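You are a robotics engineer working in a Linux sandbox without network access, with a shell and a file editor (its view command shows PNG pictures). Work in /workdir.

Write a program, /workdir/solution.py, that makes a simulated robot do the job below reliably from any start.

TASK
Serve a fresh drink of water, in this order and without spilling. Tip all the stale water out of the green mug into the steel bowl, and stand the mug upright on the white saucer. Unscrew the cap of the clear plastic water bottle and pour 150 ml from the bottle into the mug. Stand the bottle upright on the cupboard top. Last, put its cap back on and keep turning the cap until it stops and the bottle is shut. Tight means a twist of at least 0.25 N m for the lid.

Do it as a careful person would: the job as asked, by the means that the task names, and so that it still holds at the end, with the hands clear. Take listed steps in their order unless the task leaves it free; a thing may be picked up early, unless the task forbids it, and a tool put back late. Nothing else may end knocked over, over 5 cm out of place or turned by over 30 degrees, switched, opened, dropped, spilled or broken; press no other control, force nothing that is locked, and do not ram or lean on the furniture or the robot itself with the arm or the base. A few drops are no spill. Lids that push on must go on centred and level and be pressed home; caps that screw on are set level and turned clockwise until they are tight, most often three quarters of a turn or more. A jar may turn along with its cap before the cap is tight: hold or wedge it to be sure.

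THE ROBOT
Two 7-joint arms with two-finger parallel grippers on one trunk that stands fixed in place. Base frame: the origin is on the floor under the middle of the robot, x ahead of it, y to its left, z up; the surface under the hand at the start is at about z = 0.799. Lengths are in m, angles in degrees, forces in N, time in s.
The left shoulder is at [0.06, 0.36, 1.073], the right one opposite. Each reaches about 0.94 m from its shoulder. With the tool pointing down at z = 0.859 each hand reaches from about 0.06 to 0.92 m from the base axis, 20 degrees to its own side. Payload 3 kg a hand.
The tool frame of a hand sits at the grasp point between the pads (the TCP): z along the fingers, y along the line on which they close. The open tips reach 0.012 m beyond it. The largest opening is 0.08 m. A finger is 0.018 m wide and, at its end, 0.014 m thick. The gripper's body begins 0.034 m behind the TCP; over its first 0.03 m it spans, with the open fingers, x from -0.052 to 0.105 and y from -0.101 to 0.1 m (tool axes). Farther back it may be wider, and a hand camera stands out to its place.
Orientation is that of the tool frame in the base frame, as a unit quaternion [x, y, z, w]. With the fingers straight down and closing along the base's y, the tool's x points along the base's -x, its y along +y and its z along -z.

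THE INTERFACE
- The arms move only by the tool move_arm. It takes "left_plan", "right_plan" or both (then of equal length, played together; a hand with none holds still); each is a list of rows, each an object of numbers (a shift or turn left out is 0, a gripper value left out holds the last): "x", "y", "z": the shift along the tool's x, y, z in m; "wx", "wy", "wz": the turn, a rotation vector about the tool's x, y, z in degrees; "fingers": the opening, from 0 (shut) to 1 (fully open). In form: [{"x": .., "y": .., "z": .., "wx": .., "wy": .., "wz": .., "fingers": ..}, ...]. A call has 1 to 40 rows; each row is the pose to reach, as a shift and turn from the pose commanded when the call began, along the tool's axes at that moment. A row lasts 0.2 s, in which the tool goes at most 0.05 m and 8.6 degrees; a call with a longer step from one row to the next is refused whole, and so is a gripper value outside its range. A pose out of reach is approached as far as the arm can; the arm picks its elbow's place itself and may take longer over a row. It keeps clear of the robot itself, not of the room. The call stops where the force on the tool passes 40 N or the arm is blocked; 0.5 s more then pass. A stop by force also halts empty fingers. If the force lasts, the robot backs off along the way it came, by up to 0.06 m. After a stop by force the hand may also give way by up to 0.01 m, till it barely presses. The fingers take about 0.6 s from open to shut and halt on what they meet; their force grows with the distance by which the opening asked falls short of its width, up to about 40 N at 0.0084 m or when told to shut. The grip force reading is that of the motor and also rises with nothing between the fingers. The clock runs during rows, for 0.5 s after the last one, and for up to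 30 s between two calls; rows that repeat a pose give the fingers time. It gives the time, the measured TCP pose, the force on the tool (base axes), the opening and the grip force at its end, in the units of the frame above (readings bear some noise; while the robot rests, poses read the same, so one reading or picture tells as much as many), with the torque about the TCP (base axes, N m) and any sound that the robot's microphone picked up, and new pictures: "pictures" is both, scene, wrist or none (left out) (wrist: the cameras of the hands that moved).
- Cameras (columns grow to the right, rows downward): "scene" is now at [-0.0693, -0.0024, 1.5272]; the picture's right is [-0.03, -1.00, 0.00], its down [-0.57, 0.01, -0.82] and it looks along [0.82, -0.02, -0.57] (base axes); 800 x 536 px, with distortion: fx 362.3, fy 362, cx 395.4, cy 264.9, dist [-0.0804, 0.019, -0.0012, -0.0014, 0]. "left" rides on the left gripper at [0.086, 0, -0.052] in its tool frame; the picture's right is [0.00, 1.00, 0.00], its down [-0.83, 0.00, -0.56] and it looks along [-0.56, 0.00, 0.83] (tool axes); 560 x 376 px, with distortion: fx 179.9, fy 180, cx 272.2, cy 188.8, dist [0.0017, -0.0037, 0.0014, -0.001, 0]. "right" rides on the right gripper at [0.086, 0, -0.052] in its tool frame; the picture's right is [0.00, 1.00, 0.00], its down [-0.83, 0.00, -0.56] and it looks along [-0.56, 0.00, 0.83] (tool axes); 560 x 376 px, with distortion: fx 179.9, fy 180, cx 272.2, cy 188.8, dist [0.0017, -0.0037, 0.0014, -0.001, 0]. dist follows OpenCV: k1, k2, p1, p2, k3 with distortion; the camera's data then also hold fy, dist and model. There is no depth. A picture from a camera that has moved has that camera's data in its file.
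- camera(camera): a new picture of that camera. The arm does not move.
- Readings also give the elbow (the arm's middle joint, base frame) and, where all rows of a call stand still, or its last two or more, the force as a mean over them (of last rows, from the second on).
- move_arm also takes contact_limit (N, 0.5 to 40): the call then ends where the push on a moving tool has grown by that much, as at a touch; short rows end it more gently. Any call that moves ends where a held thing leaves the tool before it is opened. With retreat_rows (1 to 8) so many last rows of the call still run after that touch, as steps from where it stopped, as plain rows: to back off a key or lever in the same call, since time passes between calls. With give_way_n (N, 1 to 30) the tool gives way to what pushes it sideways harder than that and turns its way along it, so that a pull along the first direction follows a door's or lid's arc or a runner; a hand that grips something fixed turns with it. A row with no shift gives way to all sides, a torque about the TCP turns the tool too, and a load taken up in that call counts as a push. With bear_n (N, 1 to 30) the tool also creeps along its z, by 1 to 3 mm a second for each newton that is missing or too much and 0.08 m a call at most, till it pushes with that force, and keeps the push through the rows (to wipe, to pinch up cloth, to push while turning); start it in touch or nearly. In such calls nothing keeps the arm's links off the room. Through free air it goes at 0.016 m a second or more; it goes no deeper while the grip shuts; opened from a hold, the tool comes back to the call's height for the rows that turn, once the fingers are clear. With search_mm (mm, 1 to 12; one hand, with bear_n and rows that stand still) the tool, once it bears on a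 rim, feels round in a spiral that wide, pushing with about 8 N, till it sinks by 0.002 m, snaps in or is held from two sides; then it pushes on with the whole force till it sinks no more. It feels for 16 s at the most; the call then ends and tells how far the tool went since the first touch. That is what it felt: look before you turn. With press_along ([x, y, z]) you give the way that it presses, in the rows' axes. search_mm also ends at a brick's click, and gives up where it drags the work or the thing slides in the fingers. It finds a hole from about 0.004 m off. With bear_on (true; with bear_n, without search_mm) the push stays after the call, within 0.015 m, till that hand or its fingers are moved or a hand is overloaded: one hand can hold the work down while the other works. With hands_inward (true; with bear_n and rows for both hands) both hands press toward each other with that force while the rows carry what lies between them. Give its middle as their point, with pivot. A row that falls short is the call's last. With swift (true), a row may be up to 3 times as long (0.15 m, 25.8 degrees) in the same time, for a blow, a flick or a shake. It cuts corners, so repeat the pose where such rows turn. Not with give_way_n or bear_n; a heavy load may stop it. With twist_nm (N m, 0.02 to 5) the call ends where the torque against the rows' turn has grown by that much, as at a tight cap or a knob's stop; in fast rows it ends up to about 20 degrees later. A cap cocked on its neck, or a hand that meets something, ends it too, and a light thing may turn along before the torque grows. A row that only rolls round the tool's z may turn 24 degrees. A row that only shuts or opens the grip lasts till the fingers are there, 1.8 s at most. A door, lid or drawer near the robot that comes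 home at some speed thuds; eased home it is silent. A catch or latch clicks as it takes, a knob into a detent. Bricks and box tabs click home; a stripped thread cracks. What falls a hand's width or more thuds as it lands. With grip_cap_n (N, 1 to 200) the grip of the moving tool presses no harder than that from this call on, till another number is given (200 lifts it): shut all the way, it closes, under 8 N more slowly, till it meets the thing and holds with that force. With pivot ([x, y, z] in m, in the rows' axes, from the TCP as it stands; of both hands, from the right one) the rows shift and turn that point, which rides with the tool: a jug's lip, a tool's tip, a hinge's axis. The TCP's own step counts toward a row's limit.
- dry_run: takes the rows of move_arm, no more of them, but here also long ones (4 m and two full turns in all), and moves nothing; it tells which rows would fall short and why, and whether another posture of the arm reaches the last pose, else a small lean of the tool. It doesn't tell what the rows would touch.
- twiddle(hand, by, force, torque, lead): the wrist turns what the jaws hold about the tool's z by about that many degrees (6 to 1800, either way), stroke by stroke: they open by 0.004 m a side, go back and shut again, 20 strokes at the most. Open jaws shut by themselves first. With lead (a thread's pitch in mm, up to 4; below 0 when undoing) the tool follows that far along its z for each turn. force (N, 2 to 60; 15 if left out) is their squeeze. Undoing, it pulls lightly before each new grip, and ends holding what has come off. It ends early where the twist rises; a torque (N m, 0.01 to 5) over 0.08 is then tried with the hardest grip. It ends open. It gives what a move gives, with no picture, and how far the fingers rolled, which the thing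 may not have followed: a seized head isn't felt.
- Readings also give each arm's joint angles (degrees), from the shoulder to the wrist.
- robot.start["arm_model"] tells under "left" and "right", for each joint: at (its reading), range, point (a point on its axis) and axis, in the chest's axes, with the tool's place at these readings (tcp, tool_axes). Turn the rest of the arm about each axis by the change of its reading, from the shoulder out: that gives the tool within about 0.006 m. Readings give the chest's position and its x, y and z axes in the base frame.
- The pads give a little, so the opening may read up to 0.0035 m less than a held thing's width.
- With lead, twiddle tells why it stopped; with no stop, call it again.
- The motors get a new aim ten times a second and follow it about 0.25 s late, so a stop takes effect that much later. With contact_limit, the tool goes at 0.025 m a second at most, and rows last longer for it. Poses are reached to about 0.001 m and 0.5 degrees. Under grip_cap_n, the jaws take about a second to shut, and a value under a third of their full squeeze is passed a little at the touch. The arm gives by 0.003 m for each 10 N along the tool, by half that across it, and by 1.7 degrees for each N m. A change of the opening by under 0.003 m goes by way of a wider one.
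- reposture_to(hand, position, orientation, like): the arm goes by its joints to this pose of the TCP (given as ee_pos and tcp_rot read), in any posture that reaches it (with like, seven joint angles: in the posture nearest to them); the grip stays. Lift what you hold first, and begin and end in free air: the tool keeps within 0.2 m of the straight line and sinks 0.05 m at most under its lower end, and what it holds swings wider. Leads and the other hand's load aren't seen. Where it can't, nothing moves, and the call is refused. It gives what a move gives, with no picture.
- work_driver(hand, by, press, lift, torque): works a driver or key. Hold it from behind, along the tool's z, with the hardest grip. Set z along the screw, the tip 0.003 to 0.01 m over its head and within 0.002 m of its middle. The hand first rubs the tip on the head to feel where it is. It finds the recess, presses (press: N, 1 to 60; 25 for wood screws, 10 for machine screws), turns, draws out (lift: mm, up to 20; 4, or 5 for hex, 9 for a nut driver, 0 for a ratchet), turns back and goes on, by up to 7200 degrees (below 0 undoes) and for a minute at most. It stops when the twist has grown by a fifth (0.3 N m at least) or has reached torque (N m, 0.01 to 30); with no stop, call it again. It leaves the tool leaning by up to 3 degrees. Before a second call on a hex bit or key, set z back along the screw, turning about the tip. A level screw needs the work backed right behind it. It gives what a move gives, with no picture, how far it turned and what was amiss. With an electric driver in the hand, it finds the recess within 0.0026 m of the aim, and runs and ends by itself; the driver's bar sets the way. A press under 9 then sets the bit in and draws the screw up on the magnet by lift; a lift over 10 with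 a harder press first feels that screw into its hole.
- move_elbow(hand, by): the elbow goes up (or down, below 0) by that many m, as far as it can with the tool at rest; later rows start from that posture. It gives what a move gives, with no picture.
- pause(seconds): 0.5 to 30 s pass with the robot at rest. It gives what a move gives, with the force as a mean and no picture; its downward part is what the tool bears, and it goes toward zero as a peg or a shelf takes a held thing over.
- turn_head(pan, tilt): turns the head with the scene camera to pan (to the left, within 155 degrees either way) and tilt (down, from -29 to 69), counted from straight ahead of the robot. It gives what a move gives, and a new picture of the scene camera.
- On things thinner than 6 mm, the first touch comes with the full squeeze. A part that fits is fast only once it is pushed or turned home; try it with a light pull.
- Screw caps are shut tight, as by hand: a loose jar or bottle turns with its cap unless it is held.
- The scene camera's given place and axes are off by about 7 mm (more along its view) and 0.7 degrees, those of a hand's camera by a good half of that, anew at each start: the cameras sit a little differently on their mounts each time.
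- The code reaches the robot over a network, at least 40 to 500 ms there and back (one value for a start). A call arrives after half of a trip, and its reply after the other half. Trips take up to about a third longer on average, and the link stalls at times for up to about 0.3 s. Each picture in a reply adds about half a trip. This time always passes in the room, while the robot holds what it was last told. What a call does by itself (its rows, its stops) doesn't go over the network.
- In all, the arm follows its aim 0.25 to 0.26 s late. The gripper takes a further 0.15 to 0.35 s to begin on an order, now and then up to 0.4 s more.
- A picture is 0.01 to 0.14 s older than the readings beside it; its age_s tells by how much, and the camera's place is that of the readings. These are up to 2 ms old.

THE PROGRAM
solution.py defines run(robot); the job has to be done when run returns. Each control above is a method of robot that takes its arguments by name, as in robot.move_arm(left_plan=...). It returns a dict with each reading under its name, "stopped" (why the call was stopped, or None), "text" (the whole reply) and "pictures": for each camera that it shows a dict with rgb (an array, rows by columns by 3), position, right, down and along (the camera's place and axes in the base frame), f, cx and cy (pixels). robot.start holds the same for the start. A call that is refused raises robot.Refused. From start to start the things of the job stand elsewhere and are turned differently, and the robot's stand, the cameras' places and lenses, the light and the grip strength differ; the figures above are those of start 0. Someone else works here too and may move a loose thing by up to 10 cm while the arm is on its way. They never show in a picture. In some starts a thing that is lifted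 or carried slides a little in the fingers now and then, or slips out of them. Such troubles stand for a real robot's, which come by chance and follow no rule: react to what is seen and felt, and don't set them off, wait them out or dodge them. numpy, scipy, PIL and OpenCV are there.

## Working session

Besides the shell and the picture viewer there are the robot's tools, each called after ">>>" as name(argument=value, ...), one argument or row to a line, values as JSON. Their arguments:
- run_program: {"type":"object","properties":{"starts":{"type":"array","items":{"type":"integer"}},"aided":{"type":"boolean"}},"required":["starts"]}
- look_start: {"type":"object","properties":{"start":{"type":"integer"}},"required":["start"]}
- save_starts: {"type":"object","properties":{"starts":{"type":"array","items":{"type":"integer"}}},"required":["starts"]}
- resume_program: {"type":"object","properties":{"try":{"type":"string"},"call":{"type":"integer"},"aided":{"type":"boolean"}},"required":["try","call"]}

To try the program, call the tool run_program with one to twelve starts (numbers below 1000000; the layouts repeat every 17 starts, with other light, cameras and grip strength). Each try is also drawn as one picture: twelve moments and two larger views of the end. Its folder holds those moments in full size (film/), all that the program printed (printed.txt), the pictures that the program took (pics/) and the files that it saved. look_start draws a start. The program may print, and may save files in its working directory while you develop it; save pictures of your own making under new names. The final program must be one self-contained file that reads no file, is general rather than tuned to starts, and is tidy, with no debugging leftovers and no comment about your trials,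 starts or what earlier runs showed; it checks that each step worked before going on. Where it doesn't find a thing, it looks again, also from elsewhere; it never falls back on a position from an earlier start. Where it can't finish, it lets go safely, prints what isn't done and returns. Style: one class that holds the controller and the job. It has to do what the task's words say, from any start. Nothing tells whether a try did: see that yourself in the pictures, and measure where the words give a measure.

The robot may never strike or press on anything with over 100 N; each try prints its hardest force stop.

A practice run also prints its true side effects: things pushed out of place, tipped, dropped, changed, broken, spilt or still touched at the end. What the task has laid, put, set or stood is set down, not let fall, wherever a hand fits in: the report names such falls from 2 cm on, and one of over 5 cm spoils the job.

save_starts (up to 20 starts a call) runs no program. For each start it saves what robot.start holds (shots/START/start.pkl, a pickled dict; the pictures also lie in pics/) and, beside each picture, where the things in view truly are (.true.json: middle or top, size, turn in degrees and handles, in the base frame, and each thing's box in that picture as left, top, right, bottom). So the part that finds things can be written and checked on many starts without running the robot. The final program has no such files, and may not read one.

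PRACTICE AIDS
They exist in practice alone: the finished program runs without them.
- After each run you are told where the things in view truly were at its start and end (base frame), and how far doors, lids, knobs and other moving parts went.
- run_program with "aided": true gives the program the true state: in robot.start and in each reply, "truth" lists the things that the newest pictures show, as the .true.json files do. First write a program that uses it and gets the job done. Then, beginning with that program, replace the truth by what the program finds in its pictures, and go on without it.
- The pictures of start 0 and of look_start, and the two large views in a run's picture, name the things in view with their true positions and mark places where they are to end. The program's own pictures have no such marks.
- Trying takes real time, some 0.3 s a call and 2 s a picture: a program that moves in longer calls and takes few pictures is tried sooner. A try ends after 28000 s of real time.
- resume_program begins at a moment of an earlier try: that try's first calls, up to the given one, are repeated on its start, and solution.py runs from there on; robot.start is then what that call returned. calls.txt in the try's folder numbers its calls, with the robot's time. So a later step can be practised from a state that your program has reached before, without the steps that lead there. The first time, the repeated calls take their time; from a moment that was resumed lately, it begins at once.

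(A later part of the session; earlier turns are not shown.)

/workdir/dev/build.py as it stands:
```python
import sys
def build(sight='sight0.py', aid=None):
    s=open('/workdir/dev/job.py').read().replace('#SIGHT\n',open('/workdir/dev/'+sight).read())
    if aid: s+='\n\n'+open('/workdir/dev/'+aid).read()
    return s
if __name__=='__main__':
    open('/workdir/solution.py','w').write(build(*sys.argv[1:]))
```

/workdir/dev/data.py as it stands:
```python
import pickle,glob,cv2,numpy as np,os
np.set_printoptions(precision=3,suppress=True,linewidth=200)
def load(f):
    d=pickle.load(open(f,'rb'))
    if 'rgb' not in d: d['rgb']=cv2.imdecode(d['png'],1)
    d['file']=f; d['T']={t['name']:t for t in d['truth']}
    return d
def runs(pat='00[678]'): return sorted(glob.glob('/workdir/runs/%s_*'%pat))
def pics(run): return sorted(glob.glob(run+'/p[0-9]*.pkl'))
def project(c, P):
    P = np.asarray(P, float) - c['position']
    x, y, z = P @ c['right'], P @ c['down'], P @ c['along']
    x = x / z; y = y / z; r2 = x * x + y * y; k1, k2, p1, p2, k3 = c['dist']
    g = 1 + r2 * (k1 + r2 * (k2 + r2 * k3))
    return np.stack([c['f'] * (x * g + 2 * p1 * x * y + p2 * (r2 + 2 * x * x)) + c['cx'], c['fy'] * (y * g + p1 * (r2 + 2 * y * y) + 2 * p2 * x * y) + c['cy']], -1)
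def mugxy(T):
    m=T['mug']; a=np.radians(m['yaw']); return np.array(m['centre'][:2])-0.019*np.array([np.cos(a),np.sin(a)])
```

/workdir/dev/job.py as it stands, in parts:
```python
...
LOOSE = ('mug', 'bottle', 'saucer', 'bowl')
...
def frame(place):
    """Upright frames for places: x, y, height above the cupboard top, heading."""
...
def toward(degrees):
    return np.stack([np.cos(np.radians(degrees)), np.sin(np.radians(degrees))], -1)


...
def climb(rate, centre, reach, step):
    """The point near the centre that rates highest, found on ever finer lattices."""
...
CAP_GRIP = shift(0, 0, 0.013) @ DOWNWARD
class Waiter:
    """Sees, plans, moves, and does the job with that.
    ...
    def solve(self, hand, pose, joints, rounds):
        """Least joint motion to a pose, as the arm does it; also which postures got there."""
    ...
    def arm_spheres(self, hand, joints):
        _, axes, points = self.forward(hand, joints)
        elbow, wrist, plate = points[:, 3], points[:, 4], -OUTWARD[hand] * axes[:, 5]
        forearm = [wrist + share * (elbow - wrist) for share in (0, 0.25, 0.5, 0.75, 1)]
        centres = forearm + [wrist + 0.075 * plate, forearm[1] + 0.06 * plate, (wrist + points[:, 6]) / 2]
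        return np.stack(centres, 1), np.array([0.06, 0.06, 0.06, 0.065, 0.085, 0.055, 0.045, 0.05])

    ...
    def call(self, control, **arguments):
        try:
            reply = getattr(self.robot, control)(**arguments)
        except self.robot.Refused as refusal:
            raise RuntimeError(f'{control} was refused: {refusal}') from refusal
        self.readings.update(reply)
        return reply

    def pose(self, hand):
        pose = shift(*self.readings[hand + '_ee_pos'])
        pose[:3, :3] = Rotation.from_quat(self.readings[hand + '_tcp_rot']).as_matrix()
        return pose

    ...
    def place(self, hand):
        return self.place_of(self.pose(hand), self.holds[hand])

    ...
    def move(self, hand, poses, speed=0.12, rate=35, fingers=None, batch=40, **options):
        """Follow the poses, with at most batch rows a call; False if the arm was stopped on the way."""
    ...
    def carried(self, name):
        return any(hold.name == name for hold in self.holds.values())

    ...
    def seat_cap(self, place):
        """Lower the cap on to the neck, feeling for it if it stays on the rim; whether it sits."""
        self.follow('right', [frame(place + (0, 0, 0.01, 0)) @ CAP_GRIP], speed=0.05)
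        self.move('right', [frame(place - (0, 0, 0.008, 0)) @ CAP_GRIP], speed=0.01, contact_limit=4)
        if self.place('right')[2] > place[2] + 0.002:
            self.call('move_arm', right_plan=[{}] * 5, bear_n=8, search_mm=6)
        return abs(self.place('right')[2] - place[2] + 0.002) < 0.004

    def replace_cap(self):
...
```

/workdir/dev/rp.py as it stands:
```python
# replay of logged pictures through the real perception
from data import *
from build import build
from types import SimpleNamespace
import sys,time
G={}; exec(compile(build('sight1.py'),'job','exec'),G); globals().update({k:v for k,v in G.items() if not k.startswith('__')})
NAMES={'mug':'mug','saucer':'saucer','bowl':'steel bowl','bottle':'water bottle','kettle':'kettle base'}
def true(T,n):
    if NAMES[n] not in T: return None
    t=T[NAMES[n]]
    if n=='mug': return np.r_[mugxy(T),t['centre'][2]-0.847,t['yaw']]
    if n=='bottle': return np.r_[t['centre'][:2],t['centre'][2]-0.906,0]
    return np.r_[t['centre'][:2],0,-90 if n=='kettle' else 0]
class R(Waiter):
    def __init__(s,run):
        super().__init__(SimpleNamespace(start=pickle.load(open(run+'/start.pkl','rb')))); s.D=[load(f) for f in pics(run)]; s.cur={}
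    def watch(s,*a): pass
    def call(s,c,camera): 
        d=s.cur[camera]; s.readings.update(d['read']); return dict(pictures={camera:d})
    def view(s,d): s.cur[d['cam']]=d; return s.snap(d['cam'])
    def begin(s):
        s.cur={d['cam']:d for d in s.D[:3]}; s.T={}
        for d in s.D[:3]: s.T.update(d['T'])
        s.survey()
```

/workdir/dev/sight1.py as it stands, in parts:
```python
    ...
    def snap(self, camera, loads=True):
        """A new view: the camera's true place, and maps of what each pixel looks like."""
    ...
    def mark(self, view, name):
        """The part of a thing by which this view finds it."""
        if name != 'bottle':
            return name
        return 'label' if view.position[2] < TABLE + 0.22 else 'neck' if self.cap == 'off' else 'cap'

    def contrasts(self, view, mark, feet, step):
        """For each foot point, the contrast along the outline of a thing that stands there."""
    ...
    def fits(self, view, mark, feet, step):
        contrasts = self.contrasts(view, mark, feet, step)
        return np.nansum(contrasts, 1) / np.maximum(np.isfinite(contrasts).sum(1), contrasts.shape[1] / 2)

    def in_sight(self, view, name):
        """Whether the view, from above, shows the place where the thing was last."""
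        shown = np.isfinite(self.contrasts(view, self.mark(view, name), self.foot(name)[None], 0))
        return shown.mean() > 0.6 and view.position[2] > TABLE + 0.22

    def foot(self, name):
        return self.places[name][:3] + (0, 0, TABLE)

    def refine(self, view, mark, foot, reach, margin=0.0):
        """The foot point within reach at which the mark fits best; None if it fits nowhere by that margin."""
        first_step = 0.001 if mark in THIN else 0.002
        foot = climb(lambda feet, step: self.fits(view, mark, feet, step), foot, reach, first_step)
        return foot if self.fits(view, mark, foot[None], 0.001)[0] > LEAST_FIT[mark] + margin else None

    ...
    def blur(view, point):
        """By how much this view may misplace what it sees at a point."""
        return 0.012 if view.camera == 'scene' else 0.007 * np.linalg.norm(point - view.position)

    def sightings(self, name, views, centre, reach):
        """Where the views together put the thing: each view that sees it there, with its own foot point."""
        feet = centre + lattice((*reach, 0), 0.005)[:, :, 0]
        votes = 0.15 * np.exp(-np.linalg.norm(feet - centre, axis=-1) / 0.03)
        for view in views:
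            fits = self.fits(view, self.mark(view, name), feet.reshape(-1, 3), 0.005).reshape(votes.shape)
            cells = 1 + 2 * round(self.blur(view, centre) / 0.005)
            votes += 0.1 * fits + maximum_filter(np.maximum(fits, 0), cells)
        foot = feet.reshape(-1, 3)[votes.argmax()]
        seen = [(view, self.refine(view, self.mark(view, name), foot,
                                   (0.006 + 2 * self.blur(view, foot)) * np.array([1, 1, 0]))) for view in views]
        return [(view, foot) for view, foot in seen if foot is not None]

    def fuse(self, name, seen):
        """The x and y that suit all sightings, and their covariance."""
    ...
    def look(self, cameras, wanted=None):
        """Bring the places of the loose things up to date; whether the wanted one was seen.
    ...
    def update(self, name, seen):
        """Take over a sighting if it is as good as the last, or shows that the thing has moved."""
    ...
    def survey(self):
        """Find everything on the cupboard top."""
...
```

View /workdir/dev/v/m68.png

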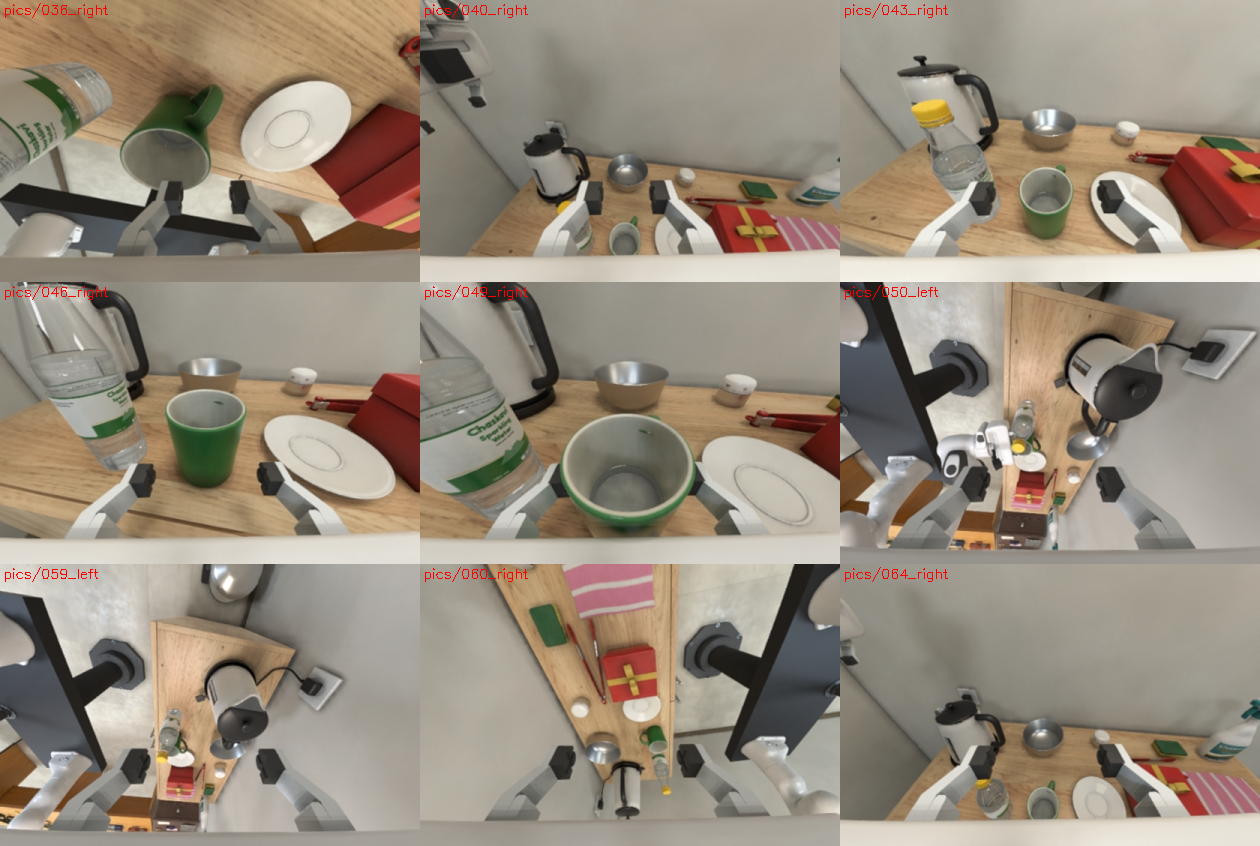

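```bash
cd /workdir/dev; export OMP_NUM_THREADS=1; cat > t12.py <<'E'
from rp import *
import json,glob,os
from PIL import Image
np.set_printoptions(precision=3,suppress=True,linewidth=200)
P='/workdir/runs/015_start68/pics/'
W=Waiter(SimpleNamespace(start=pickle.load(open('/workdir/shots/0/start.pkl','rb'))))
def tool(j):
    A=np.array([j['right'],j['down'],j['along']]); At=np.array([[0,1,0],[-.83,0,-.56],[-.56,0,.83]])
    Rm=Rotation.from_matrix(A.T@At).as_matrix(); T=np.eye(4); T[:3,:3]=Rm; T[:3,3]=np.array(j['position'])-Rm@[.086,0,-.052]; return T
def pic(n):
    j=json.load(open(P+n+'.json')); j['rgb']=np.array(Image.open(P+n+'.png').convert('RGB')); return j
def at(n,w=0.08):
    h=n[4:]; T=tool(pic(n)); W.readings[h+'_ee_pos']=list(T[:3,3]); W.readings[h+'_tcp_rot']=list(Rotation.from_matrix(T[:3,:3]).as_quat()); W.readings[h+'_gripper_width']=w
    arm=W.arms[h]; seeds=W.random.uniform(arm.low,arm.high,(90,7)); seeds[:,:3]=np.radians(W.random.uniform((-60,0,-80),(60,70,80),(90,3)))
    q,ok=W.solve(h,T,seeds,40); q=q[ok]; e=W.arm_spheres(h,q)[0][:,4,2]; W.readings[h+'_joint angles']=list(np.degrees(q[e.argmax()]))
cur={}
W.call=lambda c,camera:(print('  snap',camera),dict(pictures={camera:pic(cur[camera])}))[1]
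cur.update(left='010_left',right='011_right',scene='012_scene'); at('010_left'); at('011_right'); W.survey(); print(W.places)
W.places['mug']=np.array([0.645,0.05,0,0.]); W.doubts['mug']=np.eye(2)*1e-5
cur.update(left='050_left',scene='051_scene'); at('050_left')
for n in ('036','040','043','046','049'):
    cur['right']=n+'_right'; at(cur['right'],0.036 if n=='036' else .08); print(n,W.look(['right'],'mug'),W.places['mug'],W.places['bottle'])
E
python3 t12.py 2>&1 | sed 's/array//g'
```

```text
  snap left
  snap right
  snap scene
{'mug': ([   0.653,    0.056,    0.   , -147.   ]), 'bottle': ([0.645, 0.172, 0.   , 0.   ]), 'bowl': ([0.895, 0.08 , 0.   , 0.   ]), 'saucer': ([ 0.692, -0.108,  0.   ,  0.   ]), 'kettle': ([  0.831,   0.347,   0.   , -96.   ])}
  snap right
036 True [  0.646   0.051   0.    -18.   ] [0.645 0.172 0.    0.   ]
  snap right
040 True [  0.646   0.051   0.    -18.   ] [0.645 0.172 0.    0.   ]
  snap right
043 True [  0.646   0.051   0.    -18.   ] [0.642 0.173 0.    0.   ]
  snap right
046 True [  0.646   0.051   0.    -18.   ] [0.642 0.173 0.    0.   ]
  snap right
  snap left
  snap scene
049 True [ 0.631 -0.026  0.    39.   ] [0.643 0.174 0.    0.   ]
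```

```bash
cd /workdir/dev; export OMP_NUM_THREADS=1; cat >> t12.py <<'E'
W.places['mug']=np.array([0.646,0.051,0,-18.]); V=[W.snap(c) for c in ('right','left','scene')]
print('tcp',W.pose('right')[:3,3])
for vs in (V[:1],V):
    print([(v.camera,f,float(W.fits(v,'mug',f[None],.001)[0])) for v,f in W.sightings('mug',vs,W.foot('mug'),(.12,.12))])
for v in V:
    f=climb(lambda f,s:W.fits(v,'mug',f,s),W.foot('mug'),(.008,.008,0),.002); c=W.contrasts(v,'mug',f[None],.001)[0]
    print(v.camera,f,W.fits(v,'mug',f[None],.001),W.fits(v,'mug',f[None],.005),W.fits(v,'mug',W.foot('mug')[None],.005),np.isfinite(c).sum(),len(c))
    if v.camera=='right': print(c.round(1)); print(W.contrasts(v,'mug',f[None],.005)[0].round(1))
E
python3 t12.py 2>&1 | sed 's/array//g' | tail -14
```

```text
049 True [ 0.631 -0.026  0.    39.   ] [0.643 0.174 0.    0.   ]
  snap right
  snap left
  snap scene
tcp [0.639 0.049 0.87 ]
[('right', ([ 0.632, -0.027,  0.8  ]), 0.4698387682437897)]
[('right', ([0.647, 0.05 , 0.8  ]), 0.9283823083948206), ('scene', ([0.626, 0.045, 0.8  ]), 0.7535415887832642)]
right [0.647 0.05  0.8  ] [0.928] [0.588] [0.626] 54 64
[ 2.   2.   2.   2.   2.   2.   2.   1.9  1.4  0.8  0.5  0.5  0.6  0.6  0.9  1.2  0.7  0.6  0.8  0.5  0.9  0.8  0.9  0.9  1.   0.9  0.9  1.1  1.1  1.4  2.   2.   2.   2.   2.   2.   0.   0.   0.
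  0.   0.   0.   0.1  1.2  0.2  0.5  0.   0.   0.   0.  -0.   0.2  1.4 -0.4  nan  nan  nan  nan  nan  nan  nan  nan  nan  nan]
[ 1.8  1.4  1.   1.   1.   0.   0.   0.   1.   1.   1.   1.   1.   1.   1.   1.   1.   1.   1.   1.   1.   1.   1.   1.   1.   1.   1.   1.   1.   0.   0.   0.   1.   1.   1.   1.   1.   0.   0.
  0.   0.6  1.  -0.8 -1.  -1.   0.8  1.   0.   0.1  0.9  1.  -1.  -1.  -1.   nan  nan  nan  nan  nan  nan  nan  nan  nan  nan]
left [0.654 0.048 0.8  ] [0.083] [0.076] [0.073] 61 64
scene [0.633 0.046 0.8  ] [0.363] [0.324] [0.006] 22 64
```

```bash
cd /workdir/dev; export OMP_NUM_THREADS=1; cp ../solution.py good_v2.py; python3 - <<'E'
s=open('job.py').read()
def rep(a,b,n=1):
    global s
    assert s.count(a)==n,(a,s.count(a)); s=s.replace(a,b)
rep("""        self.move('right', [frame(place - (0, 0, 0.008, 0)) @ CAP_GRIP], speed=0.01, contact_limit=4)
        if self.place('right')[2] > place[2] + 0.002:
            self.call('move_arm', right_plan=[{}] * 5, bear_n=8, search_mm=6)
        return abs(self.place('right')[2] - place[2] + 0.002) < 0.004
""","""        touched = not self.move('right', [frame(place - (0, 0, 0.014, 0)) @ CAP_GRIP], speed=0.01, contact_limit=4)
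        if self.place('right')[2] > place[2] + 0.002:
            self.call('move_arm', right_plan=[{}] * 5, bear_n=8, search_mm=6)
        return touched and self.place('right')[2] < place[2] + 0.002
""")
open('job.py','w').write(s)
s=open('sight1.py').read()
rep("""        \"\"\"Where the views together put the thing: each view that sees it there, with its own foot point.\"\"\"
""","""        \"\"\"Where the views together put the thing: each view that sees it there, with its own foot point.

        The best place of a coarse search has to fit better than the centre, once both are refined.
        \"\"\"
        def near(point):
            seen = [(view, self.refine(view, self.mark(view, name), point,
                                       (0.006 + 2 * self.blur(view, point)) * np.array([1, 1, 0]))) for view in views]
            return [(view, foot) for view, foot in seen if foot is not None]

        def support(seen):
            return sum(self.fits(view, self.mark(view, name), foot[None], 0.001)[0] for view, foot in seen)

""")
rep("""        foot = feet.reshape(-1, 3)[votes.argmax()]
        seen = [(view, self.refine(view, self.mark(view, name), foot,
                                   (0.006 + 2 * self.blur(view, foot)) * np.array([1, 1, 0]))) for view in views]
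        return [(view, foot) for view, foot in seen if foot is not None]
""","""        return max(near(feet.reshape(-1, 3)[votes.argmax()]), near(centre), key=support)
""")
open('sight1.py','w').write(s)
E
python3 t12.py 2>&1 | sed 's/array//g' | grep "^04[69]"; cat t1.py | head -30; ls t*.py
```

```text
046 True [  0.646   0.051   0.    -18.   ] [0.642 0.173 0.    0.   ]
049 True [  0.647   0.051   0.    -18.   ] [0.642 0.173 0.    0.   ]
from rp import *
for run in runs(sys.argv[1]):
    W=R(run); t=time.time()
    try: W.begin()
    except RuntimeError as e: print(run,e); continue
    o=run[-7:]+' %.1fs'%(time.time()-t)
    for n in SHAPES:
        e=W.places[n]-true(W.T,n); o+=' %s %3.0f %3.0f'%(n[:3],*e[:2]*1000)+(' a%3.0f'%wrap(e[3]) if n in HANDLES else '')
    x,y=W.T['cupboard top']['top'][:2]
    o+=' front %.0f wall %.0f'%((W.front-x+.21)*1000,(W.fixtures[1][0]-0.5-x-.21)*1000)
    for f in W.fixtures[3::2]: o+=' box %.0f %.0f %.0f %.0f'%tuple(1000*(np.array(f[:4])-(x-.08,y-.17,0,0)))
    sp=np.array(list(itertools.product(W.front + np.arange(0.04, 0.2, 0.012),np.arange(-0.2, 0.4, 0.012))))
    print(o,'bare %.2f'%W.is_bare(sp,'mug').mean())
t1.py
t10.py
t11.py
t12.py
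t2.py
t3.py
t4.py
t5.py
t6.py
t7.py
t8.py
t9.py
```

```bash
cd /workdir/dev; export OMP_NUM_THREADS=1; cat > t13.py <<'E'
import rp
from rp import *
import glob,collections
G2={}; exec(compile(open('good_v2.py').read(),'old','exec'),G2)
rng=np.random.default_rng(1); C=collections.Counter()
for run in sorted(glob.glob('/workdir/runs/%s'%sys.argv[1])):
    W=R(run); W.begin()
    for d in W.D[3:]:
        if d['cam']=='scene' or not any(w in('look','aim') for w in d['where']): continue
        W.holds={k:SimpleNamespace(**v) for k,v in d['holds'].items()}; W.cur[d['cam']]=d; W.readings.update(d['read']); W.places={k:v.copy() for k,v in d['places'].items()}
        W.cap='off' if W.carried('cap') else 'tight'; v=W.snap(d['cam'])
        for n in LOOSE:
            t=true(d['T'],n)
            if t is None or W.carried(n) or not (W.in_sight(v,n) or np.linalg.norm(W.pose(d['cam'])[:2,3]-t[:2])<.08): continue
            for kind,r in (('still',0),('moved',rng.uniform(.02,.1))):
                c=W.foot(n)+np.r_[r*toward(rng.uniform(0,360)),0]
                for tag,f in (('old',G2['Waiter'].sightings),('new',Waiter.sightings)):
                    s=f(W,n,[v],c,(.12,.12))
                    res='none' if not s else 'ok' if np.linalg.norm(s[0][1][:2]-t[:2])<.012 else 'stale' if np.linalg.norm(s[0][1][:2]-c[:2])<.02 else 'wrong'
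                    C[kind,tag,res]+=1
                    if res=='stale': print(run[-2:],d['where'],n,kind,tag,'%.3f'%r,flush=True)
print(sorted(C.items()))
E
(timeout 560 python3 t13.py '014_start5[0-3]' > /tmp/r1.txt 2>&1 & timeout 560 python3 t13.py '014_start5[4-8]' > /tmp/r2.txt 2>&1; wait; cat /tmp/r1.txt /tmp/r2.txt | cut -c1-500)
```

```text
[(('moved', 'new', 'ok'), 178), (('moved', 'new', 'wrong'), 1), (('moved', 'old', 'ok'), 178), (('moved', 'old', 'wrong'), 1), (('still', 'new', 'ok'), 179), (('still', 'old', 'ok'), 179)]
58 ['take', 'aim', 'look'] saucer still old 0.000
58 ['take', 'aim', 'look'] saucer still new 0.000
58 ['serve_mug', 'empty_mug', 'look'] saucer still old 0.000
58 ['serve_mug', 'empty_mug', 'look'] saucer still new 0.000
58 ['carry_to', 'undisturbed', 'look'] saucer still old 0.000
58 ['carry_to', 'undisturbed', 'look'] saucer still new 0.000
58 ['carry_to', 'undisturbed', 'look'] saucer still old 0.000
58 ['carry_to', 'undisturbed', 'look'] saucer still new 0.000
[(('moved', 'new', 'none'), 1), (('moved', 'new', 'ok'), 216), (('moved', 'new', 'wrong'), 6), (('moved', 'old', 'none'), 1), (('moved', 'old', 'ok'), 216), (('moved', 'old', 'wrong'), 6), (('still', 'new', 'none'), 1), (('still', 'new', 'ok'), 218), (('still', 'new', 'stale'), 4), (('still', 'old', 'none'), 1), (('still', 'old', 'ok'), 217), (('still', 'old', 'stale'), 4), (('still', 'old', 'wrong'), 1)]
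```

```bash
cd /workdir/dev; export OMP_NUM_THREADS=1; python3 t1.py '014_*' 2>&1 | cut -c1-150; python3 fake.py q 14 | cut -c1-150; python3 build.py sight1.py; awk 'length>120{print FILENAME": "FNR": "length}' ../solution.py; python3 -c "
import importlib.util as u; s=u.spec_from_file_location('s','/workdir/solution.py'); m=u.module_from_spec(s); s.loader.exec_module(m); print(m.run)"
```

```text
14 ok cpu 7 sim 604 ml 144 margin 7 [0.1, 0.05] 1 ['eight, the bottle has given 146 ml.']
<function run at 0x7f9daddffce0>
```

```bash
cd /workdir/dev; export OMP_NUM_THREADS=1; grep -n "def runs" -A3 data.py; python3 t1.py '014' 2>&1 | cut -c1-150
```

```text
8:def runs(pat='00[678]'): return sorted(glob.glob('/workdir/runs/%s_*'%pat))
9-def pics(run): return sorted(glob.glob(run+'/p[0-9]*.pkl'))
10-def project(c, P):
11-    P = np.asarray(P, float) - c['position']
start42 5.9s mug  -1   3 a  0 bot  -0   0 bow   0   2 sau   0   1 ket  -0   1 a  3 front 1 wall 17 box -1 -8 66 76 bare 1.00
start47 4.7s mug   1   1 a  1 bot  -1  -2 bow   1   1 sau   0  -1 ket  -2  -1 a  6 front -3 wall 17 box -1 -12 66 78 bare 1.00
start50 4.0s mug  -1   0 a  1 bot  -0  -1 bow  -1   1 sau   0   0 ket  -0  -2 a  0 front 1 wall 17 box 3 -10 66 78 bare 1.00
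start51 5.5s mug  -3  -0 a  3 bot  -1  -2 bow  -2   0 sau  -1  -1 ket  -1  -1 a 12 front 1 wall 17 box 1 0 64 70 bare 1.00
start52 5.1s mug   3   0 a -2 bot   2   1 bow   2   0 sau   3   0 ket   2  -1 a  0 front 5 wall 21 box 5 -8 68 76 bare 1.00
start53 4.8s mug   1   4 a  1 bot   0   2 bow   3   8 sau   3   3 ket  -0   3 a  0 front 1 wall 21 box 7 0 66 68 bare 1.00
start54 4.4s mug   2   1 a -1 bot  -0   0 bow   0   2 sau  -1   0 ket  -0   0 a  0 front 1 wall 17 box 3 -6 66 74 bare 1.00
start55 4.1s mug  -1   1 a -1 bot   1  -0 bow   2  -0 sau   2   0 ket  -1   1 a  0 front 1 wall 21 box 1 -10 68 78 bare 1.00
start56 4.0s mug  -4   0 a  0 bot  -2   1 bow  -2  -1 sau  -3   1 ket  -2  -2 a  0 front -3 wall 13 box -7 -12 68 80 bare 1.00
start57 4.9s mug   3   1 a  1 bot  -0  -0 bow   2  -1 sau   2   0 ket   1  -2 a -3 front 1 wall 21 box 3 2 66 68 bare 1.00
start58 4.8s mug  -4   3 a  0 bot  -2   3 bow  -1   3 sau  -1   3 ket  -3   1 a  0 front 1 wall 17 box -3 -6 64 74 bare 1.00
```

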